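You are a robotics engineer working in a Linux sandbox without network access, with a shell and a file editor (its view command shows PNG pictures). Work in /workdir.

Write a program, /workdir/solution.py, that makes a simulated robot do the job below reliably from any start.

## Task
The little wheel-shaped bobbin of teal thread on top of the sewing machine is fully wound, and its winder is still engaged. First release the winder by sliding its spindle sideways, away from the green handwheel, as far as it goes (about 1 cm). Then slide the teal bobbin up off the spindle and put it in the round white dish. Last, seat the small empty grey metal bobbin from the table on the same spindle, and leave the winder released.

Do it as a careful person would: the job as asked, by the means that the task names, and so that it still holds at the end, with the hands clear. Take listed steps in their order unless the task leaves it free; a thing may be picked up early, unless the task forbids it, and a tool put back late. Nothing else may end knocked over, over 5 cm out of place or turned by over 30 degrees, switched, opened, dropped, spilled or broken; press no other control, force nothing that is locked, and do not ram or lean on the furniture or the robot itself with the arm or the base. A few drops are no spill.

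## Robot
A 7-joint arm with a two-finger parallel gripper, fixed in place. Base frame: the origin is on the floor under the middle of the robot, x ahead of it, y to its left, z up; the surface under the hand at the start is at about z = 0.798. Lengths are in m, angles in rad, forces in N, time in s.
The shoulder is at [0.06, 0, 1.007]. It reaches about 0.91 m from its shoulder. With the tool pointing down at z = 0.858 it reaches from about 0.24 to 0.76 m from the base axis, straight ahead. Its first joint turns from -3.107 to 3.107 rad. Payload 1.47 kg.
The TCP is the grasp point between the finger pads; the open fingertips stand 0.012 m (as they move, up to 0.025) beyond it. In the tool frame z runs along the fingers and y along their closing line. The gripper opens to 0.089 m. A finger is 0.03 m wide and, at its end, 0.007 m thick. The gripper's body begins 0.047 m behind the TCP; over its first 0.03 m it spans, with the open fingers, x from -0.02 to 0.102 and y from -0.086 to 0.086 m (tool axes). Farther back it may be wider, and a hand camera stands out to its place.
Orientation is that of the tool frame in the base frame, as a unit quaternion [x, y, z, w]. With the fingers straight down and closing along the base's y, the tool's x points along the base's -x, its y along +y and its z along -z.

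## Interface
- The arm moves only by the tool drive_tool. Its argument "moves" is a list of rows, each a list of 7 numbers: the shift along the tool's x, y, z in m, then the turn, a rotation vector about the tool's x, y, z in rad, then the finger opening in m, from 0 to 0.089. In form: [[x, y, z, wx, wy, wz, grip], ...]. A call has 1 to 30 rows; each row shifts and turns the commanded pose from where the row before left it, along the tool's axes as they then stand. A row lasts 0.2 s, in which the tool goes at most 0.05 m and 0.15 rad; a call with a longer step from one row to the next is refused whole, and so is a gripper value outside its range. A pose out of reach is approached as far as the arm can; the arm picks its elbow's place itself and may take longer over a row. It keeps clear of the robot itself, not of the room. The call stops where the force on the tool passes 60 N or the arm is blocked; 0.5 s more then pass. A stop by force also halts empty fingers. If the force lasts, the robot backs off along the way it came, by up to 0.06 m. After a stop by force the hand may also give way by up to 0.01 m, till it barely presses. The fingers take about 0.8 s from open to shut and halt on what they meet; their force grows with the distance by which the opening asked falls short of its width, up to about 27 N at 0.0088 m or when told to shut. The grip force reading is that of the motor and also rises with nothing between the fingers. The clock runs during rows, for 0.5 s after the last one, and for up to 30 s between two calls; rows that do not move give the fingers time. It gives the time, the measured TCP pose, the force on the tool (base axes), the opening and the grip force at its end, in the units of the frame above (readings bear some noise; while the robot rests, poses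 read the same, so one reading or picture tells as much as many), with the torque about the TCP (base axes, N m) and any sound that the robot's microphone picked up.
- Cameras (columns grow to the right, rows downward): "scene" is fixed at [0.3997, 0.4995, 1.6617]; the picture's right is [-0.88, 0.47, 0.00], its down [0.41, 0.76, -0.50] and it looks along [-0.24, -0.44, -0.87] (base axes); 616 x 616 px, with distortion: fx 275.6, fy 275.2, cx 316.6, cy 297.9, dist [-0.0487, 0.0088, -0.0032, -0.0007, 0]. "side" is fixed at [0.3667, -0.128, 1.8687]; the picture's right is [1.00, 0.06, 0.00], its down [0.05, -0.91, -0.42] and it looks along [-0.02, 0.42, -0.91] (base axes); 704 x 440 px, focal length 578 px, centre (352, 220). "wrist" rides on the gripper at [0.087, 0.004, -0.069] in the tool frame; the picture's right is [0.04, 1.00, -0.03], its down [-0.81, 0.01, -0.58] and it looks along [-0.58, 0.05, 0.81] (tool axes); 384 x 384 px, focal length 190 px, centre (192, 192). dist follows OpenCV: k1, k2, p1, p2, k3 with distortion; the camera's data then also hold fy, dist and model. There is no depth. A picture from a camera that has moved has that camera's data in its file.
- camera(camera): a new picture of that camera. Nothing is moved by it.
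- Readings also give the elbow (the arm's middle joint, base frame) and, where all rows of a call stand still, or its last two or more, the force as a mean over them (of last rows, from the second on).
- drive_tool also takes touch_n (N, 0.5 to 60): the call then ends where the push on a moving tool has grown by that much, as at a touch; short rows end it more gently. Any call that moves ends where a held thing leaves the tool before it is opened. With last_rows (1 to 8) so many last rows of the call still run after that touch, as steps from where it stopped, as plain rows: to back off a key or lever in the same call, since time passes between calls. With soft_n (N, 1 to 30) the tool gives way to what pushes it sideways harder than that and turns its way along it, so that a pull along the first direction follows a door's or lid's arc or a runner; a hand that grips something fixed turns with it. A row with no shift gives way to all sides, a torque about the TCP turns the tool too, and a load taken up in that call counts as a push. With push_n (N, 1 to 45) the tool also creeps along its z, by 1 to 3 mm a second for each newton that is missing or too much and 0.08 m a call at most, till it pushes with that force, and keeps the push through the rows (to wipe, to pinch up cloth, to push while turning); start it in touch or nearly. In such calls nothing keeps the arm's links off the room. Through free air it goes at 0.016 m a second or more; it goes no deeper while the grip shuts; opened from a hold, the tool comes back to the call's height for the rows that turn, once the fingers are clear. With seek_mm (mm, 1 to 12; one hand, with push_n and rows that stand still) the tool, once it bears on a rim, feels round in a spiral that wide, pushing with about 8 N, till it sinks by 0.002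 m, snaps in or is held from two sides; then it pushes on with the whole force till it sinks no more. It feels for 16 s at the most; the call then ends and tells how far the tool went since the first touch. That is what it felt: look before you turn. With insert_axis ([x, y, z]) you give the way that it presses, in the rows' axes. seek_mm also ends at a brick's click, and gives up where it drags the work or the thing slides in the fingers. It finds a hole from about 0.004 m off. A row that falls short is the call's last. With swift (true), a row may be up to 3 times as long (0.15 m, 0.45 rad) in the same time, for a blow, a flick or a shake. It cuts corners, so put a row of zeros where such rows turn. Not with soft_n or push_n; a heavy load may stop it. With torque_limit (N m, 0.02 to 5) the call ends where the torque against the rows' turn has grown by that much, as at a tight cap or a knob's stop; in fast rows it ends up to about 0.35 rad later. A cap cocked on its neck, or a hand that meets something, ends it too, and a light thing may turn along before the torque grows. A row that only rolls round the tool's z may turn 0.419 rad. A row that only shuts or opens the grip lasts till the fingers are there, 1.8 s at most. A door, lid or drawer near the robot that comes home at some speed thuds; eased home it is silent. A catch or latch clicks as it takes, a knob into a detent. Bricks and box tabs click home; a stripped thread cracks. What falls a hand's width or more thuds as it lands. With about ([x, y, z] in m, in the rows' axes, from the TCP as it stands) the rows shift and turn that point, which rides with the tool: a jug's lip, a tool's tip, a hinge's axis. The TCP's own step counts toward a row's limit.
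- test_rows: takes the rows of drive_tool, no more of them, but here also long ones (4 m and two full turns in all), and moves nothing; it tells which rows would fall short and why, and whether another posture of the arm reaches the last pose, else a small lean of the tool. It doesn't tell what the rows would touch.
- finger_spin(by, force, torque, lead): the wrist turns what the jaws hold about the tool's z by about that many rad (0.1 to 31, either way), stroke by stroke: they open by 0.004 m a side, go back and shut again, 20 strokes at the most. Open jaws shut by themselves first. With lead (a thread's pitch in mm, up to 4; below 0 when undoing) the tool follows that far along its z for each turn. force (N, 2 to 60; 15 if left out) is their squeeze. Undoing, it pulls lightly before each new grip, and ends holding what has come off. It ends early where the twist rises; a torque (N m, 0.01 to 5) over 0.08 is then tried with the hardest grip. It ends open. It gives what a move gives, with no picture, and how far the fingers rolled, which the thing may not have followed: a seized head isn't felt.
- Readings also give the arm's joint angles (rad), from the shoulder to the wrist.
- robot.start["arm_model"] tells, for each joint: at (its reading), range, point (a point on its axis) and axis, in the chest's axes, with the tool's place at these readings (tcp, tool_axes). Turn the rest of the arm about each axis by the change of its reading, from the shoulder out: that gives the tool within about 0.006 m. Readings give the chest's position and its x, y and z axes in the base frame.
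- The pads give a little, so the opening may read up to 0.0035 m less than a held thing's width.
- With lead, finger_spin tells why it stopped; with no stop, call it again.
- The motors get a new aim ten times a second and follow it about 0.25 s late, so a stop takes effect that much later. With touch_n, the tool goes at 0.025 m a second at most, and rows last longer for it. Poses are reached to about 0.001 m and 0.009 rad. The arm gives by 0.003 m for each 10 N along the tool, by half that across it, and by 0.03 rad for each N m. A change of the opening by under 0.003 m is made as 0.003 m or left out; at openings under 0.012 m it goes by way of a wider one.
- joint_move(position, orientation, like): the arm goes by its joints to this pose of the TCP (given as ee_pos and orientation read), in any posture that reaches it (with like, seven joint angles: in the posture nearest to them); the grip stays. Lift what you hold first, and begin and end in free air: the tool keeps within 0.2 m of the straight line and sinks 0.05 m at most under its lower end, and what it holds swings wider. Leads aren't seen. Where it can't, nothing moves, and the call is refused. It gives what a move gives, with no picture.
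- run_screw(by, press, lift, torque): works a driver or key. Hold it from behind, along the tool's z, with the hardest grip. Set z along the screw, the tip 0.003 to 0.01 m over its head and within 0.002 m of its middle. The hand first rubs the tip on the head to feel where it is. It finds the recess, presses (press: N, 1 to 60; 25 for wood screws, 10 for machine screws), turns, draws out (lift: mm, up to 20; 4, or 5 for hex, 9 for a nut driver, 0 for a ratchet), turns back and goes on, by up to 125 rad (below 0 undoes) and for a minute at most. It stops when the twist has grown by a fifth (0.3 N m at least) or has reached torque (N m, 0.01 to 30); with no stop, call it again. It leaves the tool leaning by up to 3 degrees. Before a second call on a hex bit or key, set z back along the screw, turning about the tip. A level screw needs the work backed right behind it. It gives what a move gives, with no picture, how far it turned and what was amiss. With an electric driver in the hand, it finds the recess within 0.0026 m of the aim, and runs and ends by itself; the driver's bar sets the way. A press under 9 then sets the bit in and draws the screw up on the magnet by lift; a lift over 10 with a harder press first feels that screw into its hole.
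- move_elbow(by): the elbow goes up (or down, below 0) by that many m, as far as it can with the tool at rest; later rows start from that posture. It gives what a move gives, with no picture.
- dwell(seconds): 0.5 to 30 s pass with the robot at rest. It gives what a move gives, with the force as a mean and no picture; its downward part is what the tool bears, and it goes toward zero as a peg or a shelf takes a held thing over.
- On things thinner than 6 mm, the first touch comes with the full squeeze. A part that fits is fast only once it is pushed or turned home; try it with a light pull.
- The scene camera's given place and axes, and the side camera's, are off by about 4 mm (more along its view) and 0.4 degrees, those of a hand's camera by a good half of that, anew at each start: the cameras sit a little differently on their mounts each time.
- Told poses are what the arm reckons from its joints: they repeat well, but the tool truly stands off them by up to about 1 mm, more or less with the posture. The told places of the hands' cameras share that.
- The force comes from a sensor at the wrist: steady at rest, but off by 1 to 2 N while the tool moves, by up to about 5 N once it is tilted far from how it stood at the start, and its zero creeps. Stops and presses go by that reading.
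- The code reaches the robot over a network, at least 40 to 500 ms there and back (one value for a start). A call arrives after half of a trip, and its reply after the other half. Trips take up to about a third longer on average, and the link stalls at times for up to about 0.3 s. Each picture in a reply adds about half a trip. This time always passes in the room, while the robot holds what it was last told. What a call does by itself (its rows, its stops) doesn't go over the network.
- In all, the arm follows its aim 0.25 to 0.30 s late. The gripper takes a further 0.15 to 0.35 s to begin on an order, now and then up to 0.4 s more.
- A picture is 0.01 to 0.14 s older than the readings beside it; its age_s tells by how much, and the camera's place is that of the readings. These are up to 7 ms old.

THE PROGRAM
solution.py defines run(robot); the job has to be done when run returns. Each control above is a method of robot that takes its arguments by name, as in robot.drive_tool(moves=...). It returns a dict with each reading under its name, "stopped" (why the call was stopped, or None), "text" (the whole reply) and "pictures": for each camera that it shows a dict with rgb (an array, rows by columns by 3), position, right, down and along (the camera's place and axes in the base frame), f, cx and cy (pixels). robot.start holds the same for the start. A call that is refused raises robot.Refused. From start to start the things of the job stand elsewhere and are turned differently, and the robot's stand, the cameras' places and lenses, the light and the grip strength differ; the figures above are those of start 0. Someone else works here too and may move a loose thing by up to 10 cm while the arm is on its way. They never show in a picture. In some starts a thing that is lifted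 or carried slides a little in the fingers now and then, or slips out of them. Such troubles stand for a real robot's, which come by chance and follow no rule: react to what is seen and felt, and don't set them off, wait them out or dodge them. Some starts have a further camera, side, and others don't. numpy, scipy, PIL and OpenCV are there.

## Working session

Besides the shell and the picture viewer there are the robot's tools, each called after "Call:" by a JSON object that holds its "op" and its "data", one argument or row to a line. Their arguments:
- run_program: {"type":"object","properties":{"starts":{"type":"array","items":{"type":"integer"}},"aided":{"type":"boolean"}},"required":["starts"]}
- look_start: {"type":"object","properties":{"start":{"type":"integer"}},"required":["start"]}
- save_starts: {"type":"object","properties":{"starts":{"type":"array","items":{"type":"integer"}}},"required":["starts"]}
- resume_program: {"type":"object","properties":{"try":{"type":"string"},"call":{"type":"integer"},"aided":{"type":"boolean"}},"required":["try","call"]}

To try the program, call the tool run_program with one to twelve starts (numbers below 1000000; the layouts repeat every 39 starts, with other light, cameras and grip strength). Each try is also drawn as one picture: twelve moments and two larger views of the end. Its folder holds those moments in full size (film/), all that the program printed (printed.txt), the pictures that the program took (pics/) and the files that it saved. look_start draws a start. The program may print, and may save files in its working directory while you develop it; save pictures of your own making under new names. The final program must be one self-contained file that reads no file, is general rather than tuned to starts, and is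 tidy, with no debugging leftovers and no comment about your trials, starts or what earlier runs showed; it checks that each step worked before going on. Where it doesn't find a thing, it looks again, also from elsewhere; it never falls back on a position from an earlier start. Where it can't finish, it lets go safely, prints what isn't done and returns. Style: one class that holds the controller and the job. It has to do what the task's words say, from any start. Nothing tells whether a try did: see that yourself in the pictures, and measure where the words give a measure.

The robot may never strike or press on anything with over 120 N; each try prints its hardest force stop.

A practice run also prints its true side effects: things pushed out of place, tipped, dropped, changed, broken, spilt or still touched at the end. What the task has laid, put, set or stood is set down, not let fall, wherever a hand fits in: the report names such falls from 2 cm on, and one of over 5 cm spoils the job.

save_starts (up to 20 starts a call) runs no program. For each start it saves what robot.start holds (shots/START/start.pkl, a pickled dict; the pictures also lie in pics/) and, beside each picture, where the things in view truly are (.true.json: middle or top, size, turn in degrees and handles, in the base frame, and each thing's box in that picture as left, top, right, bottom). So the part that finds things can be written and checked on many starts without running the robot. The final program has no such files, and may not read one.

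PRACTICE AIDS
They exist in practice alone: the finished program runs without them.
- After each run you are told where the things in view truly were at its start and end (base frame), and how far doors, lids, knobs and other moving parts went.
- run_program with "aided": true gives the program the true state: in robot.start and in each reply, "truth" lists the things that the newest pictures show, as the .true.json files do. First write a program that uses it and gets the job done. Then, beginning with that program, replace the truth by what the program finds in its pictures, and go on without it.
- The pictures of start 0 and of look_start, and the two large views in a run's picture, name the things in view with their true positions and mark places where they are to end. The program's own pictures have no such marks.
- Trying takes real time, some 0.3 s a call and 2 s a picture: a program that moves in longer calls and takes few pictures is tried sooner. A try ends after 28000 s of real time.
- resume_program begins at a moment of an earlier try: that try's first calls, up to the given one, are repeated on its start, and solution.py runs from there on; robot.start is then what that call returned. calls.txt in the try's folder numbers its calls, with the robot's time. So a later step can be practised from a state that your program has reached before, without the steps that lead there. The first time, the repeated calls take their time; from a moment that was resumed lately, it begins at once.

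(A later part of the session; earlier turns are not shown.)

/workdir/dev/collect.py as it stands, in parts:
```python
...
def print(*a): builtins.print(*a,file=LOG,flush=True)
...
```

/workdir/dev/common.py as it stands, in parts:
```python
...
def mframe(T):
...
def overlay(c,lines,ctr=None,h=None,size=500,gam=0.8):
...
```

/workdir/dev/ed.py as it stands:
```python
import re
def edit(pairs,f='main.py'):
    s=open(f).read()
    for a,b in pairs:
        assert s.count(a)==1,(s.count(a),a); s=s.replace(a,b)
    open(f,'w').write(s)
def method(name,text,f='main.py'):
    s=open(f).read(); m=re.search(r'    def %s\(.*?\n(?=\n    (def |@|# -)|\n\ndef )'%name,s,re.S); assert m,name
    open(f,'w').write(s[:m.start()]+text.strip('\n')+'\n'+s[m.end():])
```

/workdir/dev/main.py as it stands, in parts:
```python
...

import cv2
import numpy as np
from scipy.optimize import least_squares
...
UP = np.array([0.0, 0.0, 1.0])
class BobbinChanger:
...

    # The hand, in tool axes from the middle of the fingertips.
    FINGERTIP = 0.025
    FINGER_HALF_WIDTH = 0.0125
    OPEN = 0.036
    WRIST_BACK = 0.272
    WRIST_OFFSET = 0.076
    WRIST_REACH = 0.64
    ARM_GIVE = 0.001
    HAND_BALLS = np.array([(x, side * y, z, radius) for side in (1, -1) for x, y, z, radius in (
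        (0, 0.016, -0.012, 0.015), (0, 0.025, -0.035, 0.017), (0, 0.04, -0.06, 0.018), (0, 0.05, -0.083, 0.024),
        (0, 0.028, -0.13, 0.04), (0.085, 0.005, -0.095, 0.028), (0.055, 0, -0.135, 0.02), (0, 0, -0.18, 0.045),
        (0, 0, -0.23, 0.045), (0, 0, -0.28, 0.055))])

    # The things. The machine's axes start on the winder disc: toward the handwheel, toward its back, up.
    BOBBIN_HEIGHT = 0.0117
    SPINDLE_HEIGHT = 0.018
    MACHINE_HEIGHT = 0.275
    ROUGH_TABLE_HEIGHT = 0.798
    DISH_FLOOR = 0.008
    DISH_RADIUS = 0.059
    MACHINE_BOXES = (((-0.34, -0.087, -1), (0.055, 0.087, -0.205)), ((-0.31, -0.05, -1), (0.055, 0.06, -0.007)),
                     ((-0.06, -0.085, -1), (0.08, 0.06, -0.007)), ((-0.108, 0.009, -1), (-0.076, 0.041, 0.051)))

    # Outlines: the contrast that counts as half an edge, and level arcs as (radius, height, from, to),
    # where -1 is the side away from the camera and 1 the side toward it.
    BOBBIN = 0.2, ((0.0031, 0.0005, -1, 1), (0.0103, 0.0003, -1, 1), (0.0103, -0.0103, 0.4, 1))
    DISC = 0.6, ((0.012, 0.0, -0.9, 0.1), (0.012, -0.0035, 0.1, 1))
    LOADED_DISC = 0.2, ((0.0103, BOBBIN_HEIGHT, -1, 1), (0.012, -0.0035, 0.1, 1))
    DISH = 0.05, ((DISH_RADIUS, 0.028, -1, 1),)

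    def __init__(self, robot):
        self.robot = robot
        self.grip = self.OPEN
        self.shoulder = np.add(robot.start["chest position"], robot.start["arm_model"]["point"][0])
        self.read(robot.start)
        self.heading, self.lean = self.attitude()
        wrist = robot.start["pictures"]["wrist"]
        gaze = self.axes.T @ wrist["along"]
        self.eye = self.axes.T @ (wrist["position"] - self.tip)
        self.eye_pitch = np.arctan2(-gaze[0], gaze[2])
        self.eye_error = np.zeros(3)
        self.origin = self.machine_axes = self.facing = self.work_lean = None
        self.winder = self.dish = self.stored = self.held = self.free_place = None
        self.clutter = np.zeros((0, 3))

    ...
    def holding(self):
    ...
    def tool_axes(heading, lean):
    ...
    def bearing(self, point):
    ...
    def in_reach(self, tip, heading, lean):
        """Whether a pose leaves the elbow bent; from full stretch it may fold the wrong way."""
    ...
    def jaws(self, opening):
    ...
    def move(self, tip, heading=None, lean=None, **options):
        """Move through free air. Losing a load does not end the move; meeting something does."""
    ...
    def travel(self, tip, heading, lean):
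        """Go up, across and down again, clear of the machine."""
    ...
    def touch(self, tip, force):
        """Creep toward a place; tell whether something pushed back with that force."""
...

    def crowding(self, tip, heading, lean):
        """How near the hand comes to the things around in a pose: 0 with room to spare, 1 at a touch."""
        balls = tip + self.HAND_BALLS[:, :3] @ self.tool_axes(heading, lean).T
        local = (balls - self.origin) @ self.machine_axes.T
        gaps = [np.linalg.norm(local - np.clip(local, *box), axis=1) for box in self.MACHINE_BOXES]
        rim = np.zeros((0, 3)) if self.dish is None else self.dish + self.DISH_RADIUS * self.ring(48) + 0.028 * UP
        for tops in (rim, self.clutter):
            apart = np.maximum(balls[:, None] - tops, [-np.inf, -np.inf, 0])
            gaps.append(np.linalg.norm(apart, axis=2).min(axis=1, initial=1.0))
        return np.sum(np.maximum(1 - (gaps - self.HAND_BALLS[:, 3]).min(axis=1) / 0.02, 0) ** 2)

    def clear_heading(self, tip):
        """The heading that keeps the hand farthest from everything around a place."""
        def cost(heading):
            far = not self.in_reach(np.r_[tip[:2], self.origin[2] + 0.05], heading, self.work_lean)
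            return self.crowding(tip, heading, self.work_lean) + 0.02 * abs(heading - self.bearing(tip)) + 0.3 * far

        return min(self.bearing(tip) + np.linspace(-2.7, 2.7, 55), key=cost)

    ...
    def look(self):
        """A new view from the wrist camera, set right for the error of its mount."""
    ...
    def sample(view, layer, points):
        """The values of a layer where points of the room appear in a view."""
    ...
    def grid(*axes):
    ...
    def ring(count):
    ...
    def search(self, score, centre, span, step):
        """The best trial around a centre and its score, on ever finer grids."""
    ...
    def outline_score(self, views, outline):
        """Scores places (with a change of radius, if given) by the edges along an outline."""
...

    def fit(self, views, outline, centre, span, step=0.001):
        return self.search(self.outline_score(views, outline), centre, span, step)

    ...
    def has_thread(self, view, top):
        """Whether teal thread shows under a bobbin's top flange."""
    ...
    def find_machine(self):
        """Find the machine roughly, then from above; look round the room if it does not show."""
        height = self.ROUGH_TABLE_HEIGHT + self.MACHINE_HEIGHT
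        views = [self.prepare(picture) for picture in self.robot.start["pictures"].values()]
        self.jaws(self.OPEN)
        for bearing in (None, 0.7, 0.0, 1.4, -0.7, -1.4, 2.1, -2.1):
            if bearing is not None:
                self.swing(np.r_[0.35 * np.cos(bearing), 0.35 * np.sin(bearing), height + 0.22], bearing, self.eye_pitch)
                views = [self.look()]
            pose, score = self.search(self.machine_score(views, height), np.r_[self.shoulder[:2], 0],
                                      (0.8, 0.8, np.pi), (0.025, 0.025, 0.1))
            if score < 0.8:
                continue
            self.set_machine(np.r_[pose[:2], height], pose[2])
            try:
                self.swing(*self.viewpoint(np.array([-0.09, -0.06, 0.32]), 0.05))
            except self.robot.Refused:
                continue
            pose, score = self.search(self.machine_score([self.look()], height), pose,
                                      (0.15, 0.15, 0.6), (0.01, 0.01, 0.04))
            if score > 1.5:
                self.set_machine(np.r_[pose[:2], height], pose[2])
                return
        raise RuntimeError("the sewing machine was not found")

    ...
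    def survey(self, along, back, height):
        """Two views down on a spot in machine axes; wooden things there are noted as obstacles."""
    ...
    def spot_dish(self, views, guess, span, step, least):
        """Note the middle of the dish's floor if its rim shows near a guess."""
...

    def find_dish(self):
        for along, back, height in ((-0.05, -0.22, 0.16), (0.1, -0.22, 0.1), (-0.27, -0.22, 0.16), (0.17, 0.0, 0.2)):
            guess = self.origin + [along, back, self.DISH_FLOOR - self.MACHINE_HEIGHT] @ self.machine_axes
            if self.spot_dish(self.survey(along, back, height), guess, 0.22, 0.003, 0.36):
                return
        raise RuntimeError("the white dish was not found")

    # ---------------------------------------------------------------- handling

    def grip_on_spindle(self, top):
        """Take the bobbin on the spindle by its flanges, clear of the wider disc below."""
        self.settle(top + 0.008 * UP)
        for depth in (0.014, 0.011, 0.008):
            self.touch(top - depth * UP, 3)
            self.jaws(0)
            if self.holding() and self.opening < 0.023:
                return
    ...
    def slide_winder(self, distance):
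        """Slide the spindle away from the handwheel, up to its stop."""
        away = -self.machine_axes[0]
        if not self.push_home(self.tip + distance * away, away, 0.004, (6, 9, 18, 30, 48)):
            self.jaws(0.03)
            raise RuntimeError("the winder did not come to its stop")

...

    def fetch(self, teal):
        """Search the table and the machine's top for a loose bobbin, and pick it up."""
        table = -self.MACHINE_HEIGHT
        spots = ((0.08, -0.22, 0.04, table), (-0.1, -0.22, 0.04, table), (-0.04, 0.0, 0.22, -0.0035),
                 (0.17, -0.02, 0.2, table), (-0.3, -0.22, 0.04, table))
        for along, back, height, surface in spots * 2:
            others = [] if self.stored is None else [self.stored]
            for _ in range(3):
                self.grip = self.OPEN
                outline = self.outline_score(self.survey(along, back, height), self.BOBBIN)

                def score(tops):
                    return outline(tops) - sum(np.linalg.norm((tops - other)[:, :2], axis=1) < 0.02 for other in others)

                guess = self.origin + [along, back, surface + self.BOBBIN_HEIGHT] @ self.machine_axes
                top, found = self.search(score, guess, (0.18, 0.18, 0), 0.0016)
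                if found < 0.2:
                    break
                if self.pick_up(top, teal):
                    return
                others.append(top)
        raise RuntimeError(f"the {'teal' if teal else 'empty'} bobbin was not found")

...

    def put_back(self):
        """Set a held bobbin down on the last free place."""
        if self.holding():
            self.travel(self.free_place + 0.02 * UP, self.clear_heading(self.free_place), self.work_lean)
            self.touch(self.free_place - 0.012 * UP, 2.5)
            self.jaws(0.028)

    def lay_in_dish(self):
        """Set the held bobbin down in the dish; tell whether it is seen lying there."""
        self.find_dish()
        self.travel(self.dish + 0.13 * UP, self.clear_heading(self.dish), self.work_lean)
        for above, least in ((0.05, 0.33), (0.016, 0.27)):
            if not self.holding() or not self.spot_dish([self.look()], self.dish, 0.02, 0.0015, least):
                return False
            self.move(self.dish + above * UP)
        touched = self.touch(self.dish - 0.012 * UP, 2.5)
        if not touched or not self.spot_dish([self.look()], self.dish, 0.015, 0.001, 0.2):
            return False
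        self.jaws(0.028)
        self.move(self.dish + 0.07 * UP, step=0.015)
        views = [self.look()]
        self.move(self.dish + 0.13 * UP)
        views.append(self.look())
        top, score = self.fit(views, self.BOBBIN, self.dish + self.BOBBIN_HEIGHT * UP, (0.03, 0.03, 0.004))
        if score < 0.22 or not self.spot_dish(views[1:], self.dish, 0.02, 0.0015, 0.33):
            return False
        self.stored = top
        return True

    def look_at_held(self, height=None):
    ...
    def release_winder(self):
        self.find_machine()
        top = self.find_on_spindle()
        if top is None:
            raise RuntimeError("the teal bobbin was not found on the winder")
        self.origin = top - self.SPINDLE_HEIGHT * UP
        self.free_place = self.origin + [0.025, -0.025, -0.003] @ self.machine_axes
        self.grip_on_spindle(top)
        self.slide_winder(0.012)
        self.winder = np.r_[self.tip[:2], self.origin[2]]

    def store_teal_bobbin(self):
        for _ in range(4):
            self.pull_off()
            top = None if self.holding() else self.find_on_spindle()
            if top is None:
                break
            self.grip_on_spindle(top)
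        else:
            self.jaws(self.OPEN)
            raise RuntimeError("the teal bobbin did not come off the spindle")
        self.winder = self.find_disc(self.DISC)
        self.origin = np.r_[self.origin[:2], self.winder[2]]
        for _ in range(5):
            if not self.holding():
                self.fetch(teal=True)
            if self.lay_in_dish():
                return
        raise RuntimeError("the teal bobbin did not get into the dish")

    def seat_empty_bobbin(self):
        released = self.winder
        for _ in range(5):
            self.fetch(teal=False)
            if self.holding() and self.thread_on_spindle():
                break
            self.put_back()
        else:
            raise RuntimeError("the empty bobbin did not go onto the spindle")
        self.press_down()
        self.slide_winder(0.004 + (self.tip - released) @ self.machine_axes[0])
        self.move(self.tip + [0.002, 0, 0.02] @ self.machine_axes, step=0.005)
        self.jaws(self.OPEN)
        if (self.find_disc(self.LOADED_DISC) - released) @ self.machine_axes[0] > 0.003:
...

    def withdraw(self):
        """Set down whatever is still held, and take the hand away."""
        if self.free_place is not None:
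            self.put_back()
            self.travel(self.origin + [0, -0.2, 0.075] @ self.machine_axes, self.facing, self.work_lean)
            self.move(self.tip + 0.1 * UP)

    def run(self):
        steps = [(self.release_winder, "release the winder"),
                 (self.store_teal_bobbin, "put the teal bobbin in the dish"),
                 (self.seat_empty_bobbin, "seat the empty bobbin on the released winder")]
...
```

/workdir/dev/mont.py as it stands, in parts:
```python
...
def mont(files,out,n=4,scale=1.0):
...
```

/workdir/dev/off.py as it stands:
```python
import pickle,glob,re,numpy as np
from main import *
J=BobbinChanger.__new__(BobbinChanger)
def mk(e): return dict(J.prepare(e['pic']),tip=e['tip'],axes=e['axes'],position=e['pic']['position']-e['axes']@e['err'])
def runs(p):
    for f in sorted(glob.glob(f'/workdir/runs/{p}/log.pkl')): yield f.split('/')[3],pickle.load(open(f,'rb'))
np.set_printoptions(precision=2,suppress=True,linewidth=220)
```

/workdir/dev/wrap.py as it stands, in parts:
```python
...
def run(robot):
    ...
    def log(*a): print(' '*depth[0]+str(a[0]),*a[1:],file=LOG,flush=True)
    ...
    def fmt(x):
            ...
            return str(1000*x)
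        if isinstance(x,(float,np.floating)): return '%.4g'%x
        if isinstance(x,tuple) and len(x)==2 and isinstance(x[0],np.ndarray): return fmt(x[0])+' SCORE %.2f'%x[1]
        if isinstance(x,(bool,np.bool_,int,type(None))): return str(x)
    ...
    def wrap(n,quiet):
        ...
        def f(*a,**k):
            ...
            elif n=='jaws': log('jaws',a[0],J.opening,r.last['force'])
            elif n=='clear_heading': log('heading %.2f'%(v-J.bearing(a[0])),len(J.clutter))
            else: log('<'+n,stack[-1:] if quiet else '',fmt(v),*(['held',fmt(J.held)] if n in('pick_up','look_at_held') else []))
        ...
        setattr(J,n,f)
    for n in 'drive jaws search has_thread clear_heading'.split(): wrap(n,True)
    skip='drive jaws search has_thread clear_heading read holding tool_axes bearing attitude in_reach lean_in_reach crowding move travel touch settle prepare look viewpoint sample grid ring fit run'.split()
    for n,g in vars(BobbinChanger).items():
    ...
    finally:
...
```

```bash
cd /workdir/dev && cp main.py main_v2.py && cat > e2.py <<'EOF'
from ed import *
method('crowding','''
    def crowding(self, tip, heading, lean):
        """How near the hand comes to the things around in a pose: 0 with room to spare, 1 at a touch."""
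        balls = tip + self.HAND_BALLS[:, :3] @ self.tool_axes(heading, lean).T
        local = (balls - self.origin) @ self.machine_axes.T
        gaps = [np.linalg.norm(local - np.clip(local, *box), axis=1) for box in (*self.MACHINE_BOXES, self.SPOOL_BOX)]
        gaps.append(np.linalg.norm((balls - self.shoulder)[:, :2], axis=1) - self.BASE_CLEARANCE)
        for tops in (self.dish + self.DISH_RADIUS * self.ring(48) + self.DISH_DEPTH * UP, self.clutter):
            apart = np.maximum(balls[:, None] - tops, [-np.inf, -np.inf, 0])
            gaps.append(np.linalg.norm(apart, axis=2).min(axis=1, initial=1.0))
        return np.sum(np.maximum(1 - (gaps - self.HAND_BALLS[:, 3]).min(axis=1) / 0.02, 0) ** 2)
''')
method('clear_heading','''
    def clear_attitude(self, tip, leans, across=None):
        """The heading and lean with the most room at a place; the first lean is liked best."""
        def cost(attitude):
            heading, lean = attitude
            far = not self.in_reach(np.r_[tip[:2], self.origin[2] + 0.05], heading, lean)
            askew = 0 if across is None else np.cos(heading - across) ** 2
            return (self.crowding(tip, heading, lean) + askew + 0.3 * far + 0.3 * (lean != leans[0])
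                    + 0.02 * abs(heading - self.bearing(tip)))

        return min(product(self.bearing(tip) + np.linspace(-2.7, 2.7, 55), leans), key=cost)
''')
edit([
("import cv2\n","from itertools import product\n\nimport cv2\n"),
("    ARM_GIVE = 0.001\n","    BASE_CLEARANCE = 0.17\n    BACK_LEAN = -0.25\n    ARM_GIVE = 0.001\n"),
("    DISH_RADIUS = 0.059\n","    DISH_DEPTH = 0.028\n    DISH_RADIUS = 0.059\n"),
("((DISH_RADIUS, 0.028, -1, 1),)","((DISH_RADIUS, DISH_DEPTH, -1, 1),)"),
("((-0.06, -0.085, -1), (0.08, 0.06, -0.007)), ((-0.108, 0.009, -1), (-0.076, 0.041, 0.051)))\n",
 "((-0.06, -0.085, -1), (0.08, 0.06, -0.004)))\n    SPOOL_BOX = (-0.108, 0.009, -1), (-0.076, 0.041, 0.051)\n"),
("self.held = self.free_place = None","self.held = self.flat_lean = None"),
('''    def fit(self, views''','''    def speck_score(self, views):
        """Scores places by a small dark core, which is what shows of a bobbin that stands on its rim."""
        def contrast(view, tops):
            around, core = (self.sample(view, "shade", tops[:, None] - 0.002 * UP + radius * self.ring(12))
                            for radius in (0.018, 0.004))
            return np.sort(around, axis=1)[:, 1] - core.mean(axis=1)

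        return lambda tops: 0.7 * np.min([contrast(view, tops) for view in views], axis=0)

    def fit(self, views'''),
('''    # ---------------------------------------------------------------- handling
''','''    def resting(self, places):
        """Where the top of a bobbin would be at each place: on the table, in the dish or on the machine."""
        local = ((places - self.origin) @ self.machine_axes.T)[:, :2]
        in_dish = np.linalg.norm((places - self.dish)[:, :2], axis=1) < self.DISH_RADIUS - 0.01
        height = self.DISH_FLOOR * in_dish - self.MACHINE_HEIGHT
        for low, high in self.MACHINE_BOXES:
            height[np.all((low[:2] < local) & (local < high[:2]), axis=1)] = high[2]
        return np.c_[places[:, :2], self.origin[2] + height + self.BOBBIN_HEIGHT]

    def spot_bobbin(self, views, guess, span, least, others=()):
        """The top of a loose bobbin near a guess, or None, and whether it lies flat."""
        for flat, shape in ((True, self.outline_score(views, self.BOBBIN)), (False, self.speck_score(views))):
            def score(places):
                taken = sum(np.linalg.norm((places - other)[:, :2], axis=1) < 0.018 for other in others)
                return shape(self.resting(places)) - taken

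            place, found = self.search(score, guess, (span, span, 0), 0.001 + span / 300)
            if found > least:
                return self.resting(place[None])[0], flat
        return None, False

    # ---------------------------------------------------------------- handling
'''),
("            self.jaws(0.03)\n            raise RuntimeError(\"the winder did","            raise RuntimeError(\"the winder did"),
("            self.jaws(self.OPEN)\n            raise RuntimeError(\"the teal bobbin did not come off","            raise RuntimeError(\"the teal bobbin did not come off"),
("        self.free_place = self.origin + [0.025, -0.025, -0.003] @ self.machine_axes\n","        self.flat_lean = self.work_lean\n"),
('''        for _ in range(5):
            if not self.holding():
                self.fetch(teal=True)
            if self.lay_in_dish():
                return
''','''        for _ in range(8):
            self.find_dish()
            if not self.holding():
                self.fetch(teal=True)
            elif self.lay_in_dish():
                return
'''),
('''        for _ in range(5):
            self.fetch(teal=False)''','''        for _ in range(8):
            self.fetch(teal=False)'''),
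("                break\n            self.put_back()\n","                break\n            self.put_down()\n"),
])
method('fetch','''
    def fetch(self, teal):
        """Search for a loose bobbin and pick it up. If that takes an awkward grip, lay it down in the open."""
        spots = (0.08, -0.22, 0.04), (-0.1, -0.22, 0.04), (-0.04, 0.0, 0.22), (0.17, -0.02, 0.2), (-0.25, -0.22, 0.04)
        for least, spot in product((0.33, 0.22), spots):
            others = [place for place in (self.winder, self.stored) if place is not None]
            for _ in range(3):
                self.grip = self.OPEN
                top, flat = self.spot_bobbin(self.survey(*spot), self.origin + spot @ self.machine_axes, 0.18, least, others)
                if top is None:
                    break
                if self.pick_up(top, flat, teal):
                    if self.flat_lean != self.work_lean:
                        self.put_down()
                    return
                others.append(top)
        raise RuntimeError(f"the {'teal' if teal else 'empty'} bobbin was not found within reach")
''')
method('pick_up','''
    def close_in(self, top, attitude):
        """Lower the open fingers round a loose bobbin till they touch down; its top, or None, and whether it is flat."""
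        if self.crowding(top, *attitude) > 1.5:
            return None, False
        self.travel(top + 0.12 * UP, *attitude)
        for above in (0.04, 0.012):
            top, flat = self.spot_bobbin([self.look()], top, 0.012, 0.33)
            if top is None or self.touch(top + above * UP, 6):
                return None, False
        if not self.touch(top - 0.022 * UP, 2.5) or self.tip[2] > top[2] - 0.003:
            return None, False
        top = self.tip + (self.BOBBIN_HEIGHT - self.FINGER_HALF_WIDTH * abs(np.sin(self.lean))) * UP
        self.move(self.tip + 0.0007 * UP)
        return top, flat

    def pick_up(self, top, flat, teal, across=None):
        """Grip a loose bobbin by its rims; False if it is gone, cannot be got at or is the other one."""
        leans = (self.work_lean, self.BACK_LEAN) if flat else (self.BACK_LEAN,)
        top, flat = self.close_in(top, self.clear_attitude(top - self.BOBBIN_HEIGHT * UP, leans, across))
        if top is None:
            return False
        if flat:
            view = self.look()
            top, score = self.fit([view], self.BOBBIN, top, (0.004, 0.004, 0))
            if score < 0.25 or self.has_thread(view, top) != teal:
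                return False
        self.jaws(0)
        if not 0.018 < self.opening < 0.026:
            self.jaws(self.OPEN)
            return across is None and self.pick_up(top, flat, teal, self.heading)
        top, _ = self.fit([self.look()], self.BOBBIN, top, (0.005, 0.005, 0))
        self.held = self.axes.T @ (top - self.tip)
        self.flat_lean = self.lean if flat else 0.9
        self.move(self.tip + 0.03 * UP, step=0.01)
        return True
''')
method('put_back','''
    def put_down(self):
        """Lay a held bobbin flat on the barest patch of table in front of the machine."""
        if self.holding():
            views = self.find_dish()
            places = self.grid(np.arange(-0.2, 0.1, 0.01), (-0.19, -0.22, -0.25), [-self.MACHINE_HEIGHT])
            places = self.origin + places @ self.machine_axes
            patches = places[:, None] + self.grid(*[np.linspace(-0.05, 0.05, 21)] * 2, [0])
            place = places[np.argmin(sum(np.ptp(self.sample(view, "shade", patches), axis=1) for view in views))]
            self.travel(place + 0.05 * UP, *self.clear_attitude(place, (self.flat_lean,)))
            self.touch(place - 0.012 * UP, 2.5)
            self.jaws(self.OPEN)
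''')
method('find_dish','''
    def find_dish(self):
        """Survey the table till the dish shows; return those views."""
        for along, back, height in ((-0.05, -0.22, 0.16), (0.1, -0.22, 0.1), (-0.27, -0.22, 0.16), (0.17, 0.0, 0.2)):
            guess = self.origin + [along, back, self.DISH_FLOOR - self.MACHINE_HEIGHT] @ self.machine_axes
            views = self.survey(along, back, height)
            if self.spot_dish(views, guess, 0.22, 0.003, 0.36):
                return views
        raise RuntimeError("the white dish was not found")
''')
method('lay_in_dish','''
    def lay_in_dish(self):
        """Set the held bobbin down in the dish; tell whether it is seen lying there."""
        leans = self.work_lean, self.work_lean + self.BACK_LEAN
        self.travel(self.dish + 0.13 * UP, *self.clear_attitude(self.dish, leans))
        for above, least in ((0.05, 0.33), (0.016, 0.27)):
            if not self.holding() or not self.spot_dish([self.look()], self.dish, 0.02, 0.0015, least):
                return False
            if self.touch(self.dish + above * UP, 6) and self.holding():
                return False
        if self.holding() and not (self.touch(self.dish - 0.012 * UP, 2.5)
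                                   and self.spot_dish([self.look()], self.dish, 0.015, 0.001, 0.2)):
            return False
        self.jaws(0.028)
        self.move(self.dish + 0.07 * UP, step=0.015)
        views = [self.look()]
        self.move(self.dish + 0.13 * UP)
        views.append(self.look())
        if self.spot_dish(views[1:], self.dish, 0.02, 0.0015, 0.33):
            self.stored, _ = self.spot_bobbin(views, self.dish, 0.035, 0.22)
        return self.stored is not None
''')
method('withdraw','''
    def withdraw(self):
        """Let go of whatever is still held, and take the hand away."""
        if self.flat_lean is not None:
            if self.holding() and np.linalg.norm(self.tip - self.winder) < 0.02:
                self.jaws(0.03)
            self.put_down()
            self.travel(self.origin + [0, -0.2, 0.075] @ self.machine_axes, self.facing, self.work_lean)
            self.move(self.tip + 0.1 * UP)
''')
edit([("        self.origin = top - self.SPINDLE_HEIGHT * UP\n","        self.origin = self.winder = top - self.SPINDLE_HEIGHT * UP\n")])
edit([("elif n=='clear_heading': log('heading %.2f'%(v-J.bearing(a[0])),len(J.clutter))","elif n=='clear_attitude': log('heading %.1f/%.2f/%.1f'%(v[0]-J.bearing(a[0]),v[1],J.crowding(a[0],*v)),len(J.clutter))"),
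("has_thread clear_heading'","has_thread clear_attitude'"),("has_thread clear_heading read","has_thread clear_attitude resting read"),
("isinstance(x[0],np.ndarray): return fmt(x[0])+' SCORE %.2f'%x[1]","isinstance(x[0],np.ndarray): return fmt(x[0])+(' flat=%d'%x[1] if isinstance(x[1],bool) else ' SCORE %.2f'%x[1])")],'wrap.py')
EOF
python3 e2.py && python3 -m py_compile main.py && cat > hook_drop.py <<'EOF'


def hook(J,r,T,log):
    """Lose each bobbin once, on purpose, to exercise the recovery."""
    rng=np.random.default_rng(int(1e6*abs(r.start['pictures']['wrist']['position'][0])))
    lay,thread,done=J.lay_in_dish,J.thread_on_spindle,set()
    def drop(name,p,lean,heading=None):
        J.travel(p,J.bearing(p) if heading is None else heading,lean); J.jaws(0.024); J.move(p+0.1*UP,None,0.2); r.dwell(seconds=2); J.look()
        e=T[name]; print('dropped',name,np.round(1000*J.machine_axes@(e['centre']-J.origin)),'tilt',e['tilt'],'from dish %.0f'%(1000*np.linalg.norm((e['centre']-J.dish)[:2])))
        J.jaws(0); return False
    def lay2():
        if 't' in done: return lay()
        done.add('t'); return drop('bobbin',J.dish+[0.01,0,0.07],rng.uniform(0.3,0.6))
    def thread2():
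        if 'e' in done: return thread()
        done.add('e'); h=J.heading; p=J.tip-0.03*UP
        J.flat_lean=J.lean+1.2; J.put_down(); J.travel(np.r_[J.tip[:2],J.origin[2]],J.facing,0.2); J.look()
        e=T['empty bobbin']; print('stood',np.round(1000*J.machine_axes@(e['centre']-J.origin)),'tilt',e['tilt']); return False
    J.lay_in_dish,J.thread_on_spindle=lay2,thread2
EOF
cat main.py wrap.py hook_drop.py > ../solution.py
```

```text
(no output)
```

Call:
{"op": "run_program", "data": {
  "starts": [57,44,46],
  "aided": true
}}

```text
start 57: the program ran to its end; ended at 194 s after 113 calls; force stops 0; side effects: none; picture: runs/020_start57/film.png
truly, at the start (base frame, m): bobbin winder middle [0.513, 0.41, 1.075], slid to 0.012 (shut 0.0, open 0.012); bobbin middle [0.513, 0.41, 1.088], turned -39.0 degrees; sorting dish top [0.277, 0.273, 0.808], turned 58.0 degrees; empty bobbin middle [0.453, 0.237, 0.806], turned 73.0 degrees; bobbin winder spindle top [0.513, 0.41, 1.075], turned -39.0 degrees
truly, at the end (base frame, m): bobbin winder middle [0.503, 0.417, 1.075], slid to 0.0 (shut 0.0, open 0.012); bobbin middle [0.267, 0.252, 0.818], turned -128.0 degrees; sorting dish top [0.277, 0.273, 0.808], turned 58.0 degrees; empty bobbin middle [0.453, 0.237, 0.806], turned 73.0 degrees; bobbin winder spindle top [0.503, 0.417, 1.075], turned -39.0 degrees; stitch length dial middle [0.461, 0.362, 1.008], turned to -30.0 degrees (shut -90.0, open 90.0); spool of thread middle [0.457, 0.487, 1.102], turned -39.0 degrees; handwheel middle [0.565, 0.371, 1.015], turned to -0.0 degrees (shut 0.0, open 360.0); take-up lever middle [0.294, 0.535, 1.056], slid to 0.0001 (shut 0.0, open 0.05); sewing machine power key middle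 [0.487, 0.345, 0.922], slid to -0.0 (shut 0.0, open 0.003); sew key middle [0.439, 0.384, 0.922], slid to -0.0 (shut 0.0, open 0.003); sewing machine middle [0.402, 0.499, 0.964], turned -39.0 degrees
truly, parts that move: bobbin winder slides from 0 (shut) to 12 (open) mm: 12 at the start, -0 to 12 on the way, 0 at the end; stitch length dial turns from -90 (shut) to 90 (open) degrees: -30 at the start, -30 to -30 on the way, -30 at the end; take-up lever slides from 0 (shut) to 50 (open) mm: 0.1 at the start, 0.1 to 0.1 on the way, 0.1 at the end; handwheel turns from 0 (shut) to 360 (open) degrees: -0 at the start, -0 to -0 on the way, -0 at the end; sew key slides from 0 (shut) to 3 (open) mm: -0 at the start, -0 to -0 on the way, -0 at the end; reverse key slides from 0 (shut) to 3 (open) mm: -0 at the start, -0 to -0 on the way, -0 at the end; sewing machine power key slides from 0 (shut) to 3 (open) mm: -0 at the start, -0 to -0 on the way, -0 at the end; bobbin cover slides from 0 (shut) to 38 (open) mm: 0 at the start, 0 to 0 on the way, 0 at the end
dropped bobbin [ -90. -277. -258.] tilt 90 from dish 24
Stopped: the arm was stopped on its way (out of reach). Not done: put the teal bobbin in the dish; seat the empty bobbin on the released winder.

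start 44: the program ran to its end; ended at 408 s after 192 calls; force stops 0; side effects: bobbin empty tipped; picture: runs/020_start44/film.png
truly, at the start (base frame, m): bobbin winder middle [0.627, -0.095, 1.077], slid to 0.012 (shut 0.0, open 0.012); bobbin middle [0.627, -0.095, 1.09], turned -91.0 degrees; sorting dish top [0.433, -0.041, 0.809], turned 59.0 degrees; empty bobbin middle [0.458, -0.199, 0.808], turned -98.0 degrees; bobbin winder spindle top [0.627, -0.095, 1.077], turned -91.0 degrees; stitch length dial middle [0.558, -0.084, 1.01], turned to -30.0 degrees (shut -90.0, open 90.0); handwheel middle [0.629, -0.16, 1.017], turned to -0.0 degrees (shut 0.0, open 360.0)
truly, at the end (base frame, m): bobbin winder middle [0.627, -0.083, 1.077], slid to 0.0 (shut 0.0, open 0.012); bobbin middle [0.435, -0.04, 0.815], turned 65.0 degrees; sorting dish top [0.434, -0.041, 0.809], turned 59.0 degrees; empty bobbin middle [0.432, 0.087, 0.813], turned -121.0 degrees; bobbin winder spindle top [0.627, -0.083, 1.077], turned -91.0 degrees; stitch length dial middle [0.558, -0.084, 1.01], turned to -30.0 degrees (shut -90.0, open 90.0); spool of thread middle [0.654, -0.003, 1.104], turned -91.0 degrees; handwheel middle [0.629, -0.16, 1.017], turned to 0.0 degrees (shut 0.0, open 360.0); sewing machine power key middle [0.56, -0.115, 0.924], slid to -0.0 (shut 0.0, open 0.003); sew key middle [0.562, -0.053, 0.924], slid to -0.0 (shut 0.0, open 0.003); sewing machine middle [0.63, 0.047, 0.965], turned -91.0 degrees
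truly, parts that move: bobbin winder slides from 0 (shut) to 12 (open) mm: 12 at the start, -0 to 12 on the way, 0 at the end; stitch length dial turns from -90 (shut) to 90 (open) degrees: -30 at the start, -30 to -30 on the way, -30 at the end; handwheel turns from 0 (shut) to 360 (open) degrees: -0 at the start, -0 to -0 on the way, 0 at the end; sew key slides from 0 (shut) to 3 (open) mm: -0 at the start, -0 to -0 on the way, -0 at the end; reverse key slides from 0 (shut) to 3 (open) mm: -0 at the start, -0 to -0 on the way, -0 at the end; presser foot lever turns from 0 (shut) to 50 (open) degrees: -0 at the start, -0 to -0 on the way, -0 at the end; sewing machine power key slides from 0 (shut) to 3 (open) mm: -0 at the start, -0 to -0 on the way, -0 at the end; presser foot slides from 0 (shut) to 13 (open) mm: -0 at the start, -0 to -0 on the way, -0 at the end
dropped bobbin [ -66. -188. -262.] tilt 180 from dish 12
stood [-182. -196. -265.] tilt 90
Stopped: the arm was stopped on its way (out of reach). Not done: seat the empty bobbin on the released winder.

start 46: the program ran to its end; ended at 386 s after 197 calls; force stops 0; side effects: bobbin empty tipped; picture: runs/020_start46/film.png
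truly, at the start (base frame, m): bobbin winder middle [0.453, 0.377, 1.076], slid to 0.012 (shut 0.0, open 0.012); bobbin middle [0.453, 0.377, 1.089], turned -46.0 degrees; sorting dish top [0.222, 0.313, 0.808], turned 134.0 degrees; empty bobbin middle [0.415, 0.161, 0.807], turned 17.0 degrees; bobbin winder spindle top [0.453, 0.377, 1.076], turned -46.0 degrees; spool of thread middle [0.407, 0.46, 1.103], turned -46.0 degrees; stitch length dial middle [0.396, 0.335, 1.009], turned to -30.0 degrees (shut -90.0, open 90.0)
truly, at the end (base frame, m): bobbin winder middle [0.445, 0.385, 1.076], slid to 0.0 (shut 0.0, open 0.012); bobbin middle [0.218, 0.303, 0.814], turned -124.0 degrees; sorting dish top [0.222, 0.326, 0.808], turned 135.0 degrees; empty bobbin middle [0.445, 0.385, 1.082], turned 135.0 degrees; bobbin winder spindle top [0.445, 0.385, 1.076], turned -46.0 degrees; stitch length dial middle [0.396, 0.335, 1.009], turned to -30.0 degrees (shut -90.0, open 90.0); spool of thread middle [0.407, 0.46, 1.103], turned -46.0 degrees; handwheel middle [0.501, 0.332, 1.016], turned to 0.0 degrees (shut 0.0, open 360.0); reverse key middle [0.398, 0.338, 0.923], slid to -0.0 (shut 0.0, open 0.003); sewing machine power key middle [0.42, 0.315, 0.923], slid to -0.0 (shut 0.0, open 0.003); sew key middle [0.377, 0.36, 0.923], slid to -0.0 (shut 0.0, open 0.003); sewing machine middle [0.354, 0.478, 0.964], turned -46.0 degrees
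truly, parts that move: bobbin winder slides from 0 (shut) to 12 (open) mm: 12 at the start, -0 to 12 on the way, 0 at the end; stitch length dial turns from -90 (shut) to 90 (open) degrees: -30 at the start, -30 to -30 on the way, -30 at the end; handwheel turns from 0 (shut) to 360 (open) degrees: -0 at the start, -0 to -0 on the way, 0 at the end; sew key slides from 0 (shut) to 3 (open) mm: -0 at the start, -0 to -0 on the way, -0 at the end; reverse key slides from 0 (shut) to 3 (open) mm: -0 at the start, -0 to -0 on the way, -0 at the end; sewing machine power key slides from 0 (shut) to 3 (open) mm: -0 at the start, -0 to -0 on the way, -0 at the end; bobbin cover slides from 0 (shut) to 38 (open) mm: 0 at the start, 0 to 0 on the way, 0 at the end
dropped bobbin [-120. -206. -261.] tilt 0 from dish 7
stood [ -12. -207. -268.] tilt 180
```

```bash
cd /workdir/runs && for s in 57 44; do echo == $s; grep -m1 -B6 -A6 "out of reach" 020_start$s/log.txt | cut -c1-260; done; echo == 46; awk '/>fetch True/{f=1} />fetch False/{f=0} f' 020_start46/log.txt | grep -E "heading|SCORE|STOP|jaws|PIC" | cut -c1-140 | head -40
```

```text
== 57
   <search ['spot_bobbin'] m[105.2 -57.3 220.7] SCORE 0.21
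   <search ['spot_bobbin'] m[ 38.8 137.3 220.7] SCORE 0.34
  <spot_bobbin  m[  38.8  137.3 -262.6] flat=0
  >pick_up m[  38.8  137.3 -262.6] False True
   heading 0.0/-0.25/0.0 18
   >close_in m[  38.8  137.3 -262.6] .
    TEXT None ['out of reach, approached as far as the arm can: row 2 (row 2: the arm is stretched; short by 0.028 m and 0.07 rad)']
    drive t=187 m[-79.7  -4.4 111. ] err [-117.4 -142.5   35.4] F [-0.1, 0.1, 0.5] q4 0.426 op 0.036  
    >swing m[-79.7  -4.4 111. ] 0.8654 0.1612
    <swing  None
    TEXT None ['out of reach, approached as far as the arm can: row 1 (row 1: the arm is stretched; short by 0.027 m and 0.052 rad)']
    drive t=189 m[-79.2  -3.8 109.9] err [-117.  -142.    34.2] F [-0.2, 0.1, 0.4] q4 0.456 op 0.036  
>withdraw
== 44
== 46
```

```bash
cd /workdir/runs && echo == 57; awk '/>fetch True/{f=1} />withdraw/{f=0} f' 020_start57/log.txt | grep -E "heading|SCORE|STOP|jaws|>survey" | cut -c1-130 | head -24; echo == 44; grep -B9 ">withdraw" 020_start44/log.txt | cut -c1-170; echo == 46; grep -E "heading|STOP|jaws|>fetch|lay_in|spot_dish'" 020_start46/log.txt | sed -n 8,40p| cut -c1-130
```

```text
== 57
== 44
  <spot_bobbin  m[  33.1   99.  -263.5] flat=0
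  >pick_up m[  33.1   99.  -263.5] False False
   heading 0.2/-0.25/1.2 70
   >close_in m[  33.1   99.  -263.5] .
    drive t=390 m[32.1 98.5 74.6] err [-0.9 -0.5 -0.2] F [-0.3, 0.5, -0.1] q4 0.724 op 0.0359  
    drive t=392 m[  33.    96.  -111.5] err [-0.1 -3.  32. ] F [-12.4, 2.0, 40.3] q4 0.658 op 0.0359  
    >swing m[  33.    96.  -111.5] 0.008 0
    <swing  None
    drive t=395 m[  32.7   96.  -111.5] err [-0.4 -3.  32. ] F [-11.7, 3.3, 38.8] q4 0.679 op 0.0359  
>withdraw
== 46
   <search ['spot_dish'] m[-115.  -211.  -267.6   -2.3] SCORE 0.47
 jaws 0.024 0.0245 [-0.4, 0.1, -0.2]
 jaws 0 0.0 [-0.2, -0.1, -0.2]
   <search ['spot_dish'] m[-114.5 -209.1 -267.6   -2.7] SCORE 0.52
 >fetch
   heading 1.1/0.00/0.0 175
    drive t=124 m[-120.9 -204.6 -264.7] err [-0.9  2.4 13.2] F [-0.3, -0.4, 1.1] q4 2.62 op 0.036 2.5 STOP
   jaws 0 0.0203 [0.0, 0.0, 0.1]
   <search ['spot_dish'] m[-115.5 -209.6 -267.6   -3. ] SCORE 0.51
 >lay_in_dish
  heading 0.0/0.00/0.0 165
   <search ['spot_dish'] m[-115.8 -210.5 -267.6   -2. ] SCORE 0.47
   <search ['spot_dish'] m[-115.4 -211.7 -267.6   -0.8] SCORE 0.39
  drive t=163 m[-116.1 -213.4 -264.7] err [-0.7 -1.6 14.9] F [0.2, 0.1, 0.0] q4 2.648 op 0.0203 2.5 STOP
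   <search ['spot_dish'] m[-115.  -211.7 -267.6   -0.7] SCORE 0.57
  jaws 0.028 0.0283 [0.2, 0.2, 0.0]
   <search ['spot_dish'] m[-115.2 -209.9 -267.6   -2. ] SCORE 0.55
 <lay_in_dish  True
 >fetch
   heading 0.0/0.00/0.0 176
    drive t=205 m[ 127.3 -177.7 -275. ] err [-0.5  0.9 10.9] F [-0.2, 0.2, 0.3] q4 2.52 op 0.0364 2.5 STOP
   jaws 0 0.0203 [0.1, 0.3, -0.1]
    <search ['spot_dish'] m[-115.7 -208.9 -267.6   -2. ] SCORE 0.49
  heading -0.9/1.20/2.6 158
  drive t=230 m[  17.7 -189.4 -246. ] err [-1.9  1.3 41.5] F [-0.7, 0.3, 1.1] q4 2.766 op 0.0203 2.5 STOP
  jaws 0.036 0.036 [0.2, -0.3, 0.8]
 >fetch
   heading 1.2/0.00/0.0 174
   heading 0.0/0.00/0.0 176
    drive t=301 m[ -60.7 -296.8 -274.7] err [ 1.1 -0.5 11.2] F [-0.2, 0.4, 0.2] q4 2.962 op 0.036 2.5 STOP
   jaws 0 0.0203 [-0.3, 0.4, 0.0]
  drive t=330 m[-12.2  -1.4  14.8] err [ 0.2 -0.2 14.1] F [-0.3, 0.5, 0.6] q4 1.286 op 0.0203 3 STOP
  drive t=331 m[-12.4  -1.6  14.8] err [-0.1  6.7  0. ] F [-0.8, 0.3, 0.4] q4 1.286 op 0.0203 4 STOP
```

```bash
cd /workdir/dev && cat > t14.py <<'EOF'
from off import *
import common,sys
from mont import mont
ims=[]
for n,L in runs(sys.argv[1]):
  for nm in ('bobbin','empty bobbin'):
    k=0
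    for i,e in enumerate(L):
        t=e['T'].get(nm)
        if t and 30<t['tilt']<150 and k<8:
            c=np.array(t['centre']); d=np.linalg.norm(c-e['pic']['position']); V=[mk(e)]
            s=J.search(J.speck_score(V),c+0.0015*UP,(0.008,0.008,0),0.001)[1]; o=J.fit(V,J.BOBBIN,c+0.0015*UP,(0.008,0.008,0))[1]
            im=common.overlay(e['pic'],[],c,190*0.05/d,200); cv2.putText(im,f"{i} {e['tag'][:4]} s{s:.2f} o{o:.2f}",(3,16),0,0.5,(0,255,255),1); ims.append(im); k+=1
mont(ims,'a.png',8,1)
EOF
python3 t14.py '020_start[45][47]'
```

```text
(no output)
```

View /workdir/dev/a.png

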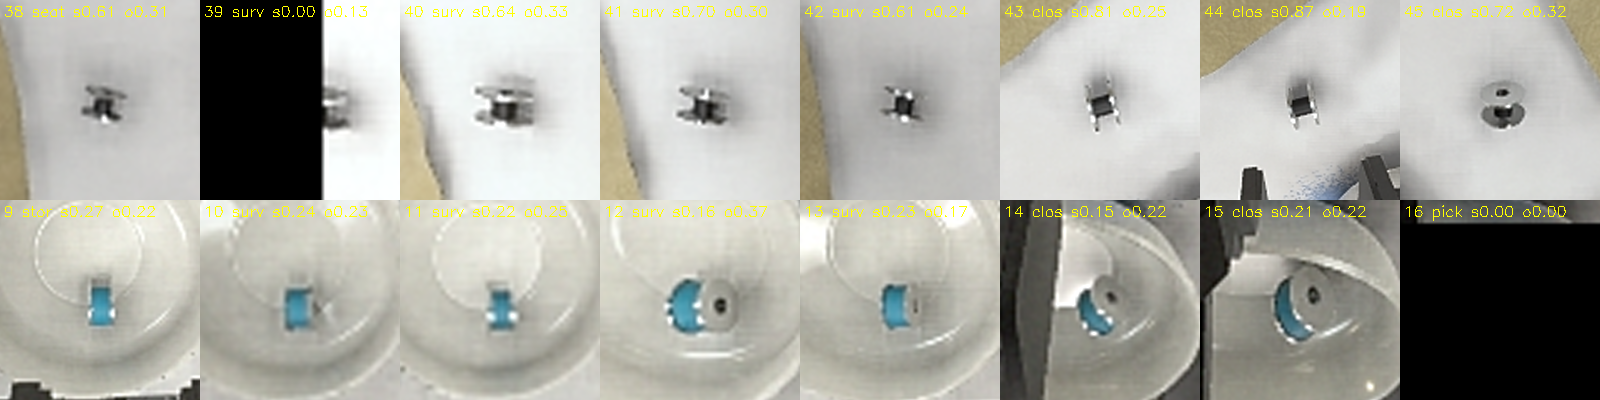

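```bash
cd /workdir/runs && grep -A26 "PIC 44" 020_start44/log.txt | cut -c1-150; cd ../dev; python3 - <<'EOF'
from off import *
import common
from mont import mont
ims=[]
for n,L in runs('020_start[45][47]'):
    c,M=common.mframe(L[1]['T'])
    for i,e in enumerate(L):
        p=M@(e['pic']['position']-c)
        if e['tag']=='survey' and p[1]>-0.05: print(n,i,p); ims.append(e['pic']['rgb'][:,:,::-1].copy())
mont(ims[:4],'a.png',4,1)
EOF
```

```text
    PIC 44 ('b', 'm[ -51.1 -193.1 -262. ]', 180) ('e', 'm[-178.  -199.6 -265. ]', 90) 0.0
    >spot_bobbin . m[-177.1 -200.  -263.5] 0.012 0.33
     <search ['spot_bobbin'] m[-181.6 -197.9 -263.5] SCORE 0.19
     <search ['spot_bobbin'] m[-177.5 -200.4 -263.5] SCORE 0.87
    <spot_bobbin  m[-177.5 -200.4 -263.5] flat=0
    drive t=315 m[-178.  -200.1 -252.6] err [-0.5  0.3 -1.1] F [0.3, 0.2, -0.3] q4 2.344 op 0.0359 6 
    drive t=320 m[-178.2 -199.4 -271.4] err [-0.6  1.  14.1] F [0.3, 0.5, -0.1] q4 2.36 op 0.0359 2.5 STOP
    drive t=321 m[-178.  -199.4 -270.5] err [0.2 0.1 0.2] F [0.3, 0.2, -0.4] q4 2.358 op 0.0359  
   <close_in  m[-178.2 -199.4 -262.8] flat=0
   jaws 0 0.012 [0.4, 0.3, -0.2]
   jaws 0.036 0.0359 [0.1, 0.3, -0.5]
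   >pick_up m[-178.2 -199.4 -262.8] False False 1.029
    heading 2.4/-0.25/0.0 134
    >close_in m[-178.2 -199.4 -262.8] .
     drive t=327 m[-177.9 -199.2   74.6] err [ 0.2  0.2 -0.2] F [0.3, 0.2, -0.4] q4 1.503 op 0.0359  
     drive t=331 m[-178.  -200.1   74.8] err [ 0.2 -0.7  0. ] F [-0.1, 0.6, -0.4] q4 1.885 op 0.0359  
     drive t=334 m[-178.7 -198.7 -143.5] err [-0.5  0.7 -0.7] F [0.0, 0.2, -0.5] q4 2.496 op 0.0359  
     PIC 45 ('b', 'm[ -51.1 -193.1 -262. ]', 180) ('e', 'm[-178.1 -198.6 -264. ]', 90) 0.0
     >spot_bobbin . m[-178.2 -199.4 -262.8] 0.012 0.33
      <search ['spot_bobbin'] m[-176.5 -196.5 -262.8] SCORE 0.32
      <search ['spot_bobbin'] m[-174.5 -192.3 -262.8] SCORE 0.72
     <spot_bobbin  m[-174.5 -192.3 -263.5] flat=0
     drive t=341 m[-175.7 -191.7 -221.3] err [-1.2  0.6  2.2] F [-0.1, 0.4, -0.1] q4 2.604 op 0.0359 6 
     PIC 46 ('b', 'm[ -51.1 -193.1 -262. ]', 180) ('e', 'm[-178.1 -198.6 -264. ]', 90) 0.0
     >spot_bobbin . m[-174.5 -192.3 -263.5] 0.012 0.33
      <search ['spot_bobbin'] m[-181.8 -204.4 -263.5] SCORE 0.37
     <spot_bobbin  m[-181.8 -204.4 -263.5] flat=1
020_start44 50 [0.02 0.04 0.22]
020_start44 51 [-0.1   0.04  0.22]
020_start44 52 [0.02 0.04 0.22]
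020_start44 53 [-0.1   0.04  0.22]
020_start57 26 [0.02 0.04 0.22]
020_start57 27 [-0.1   0.04  0.22]
020_start57 28 [0.02 0.04 0.22]
020_start57 29 [-0.1   0.04  0.22]
020_start57 30 [0.02 0.04 0.22]
020_start57 31 [-0.1   0.04  0.22]
```

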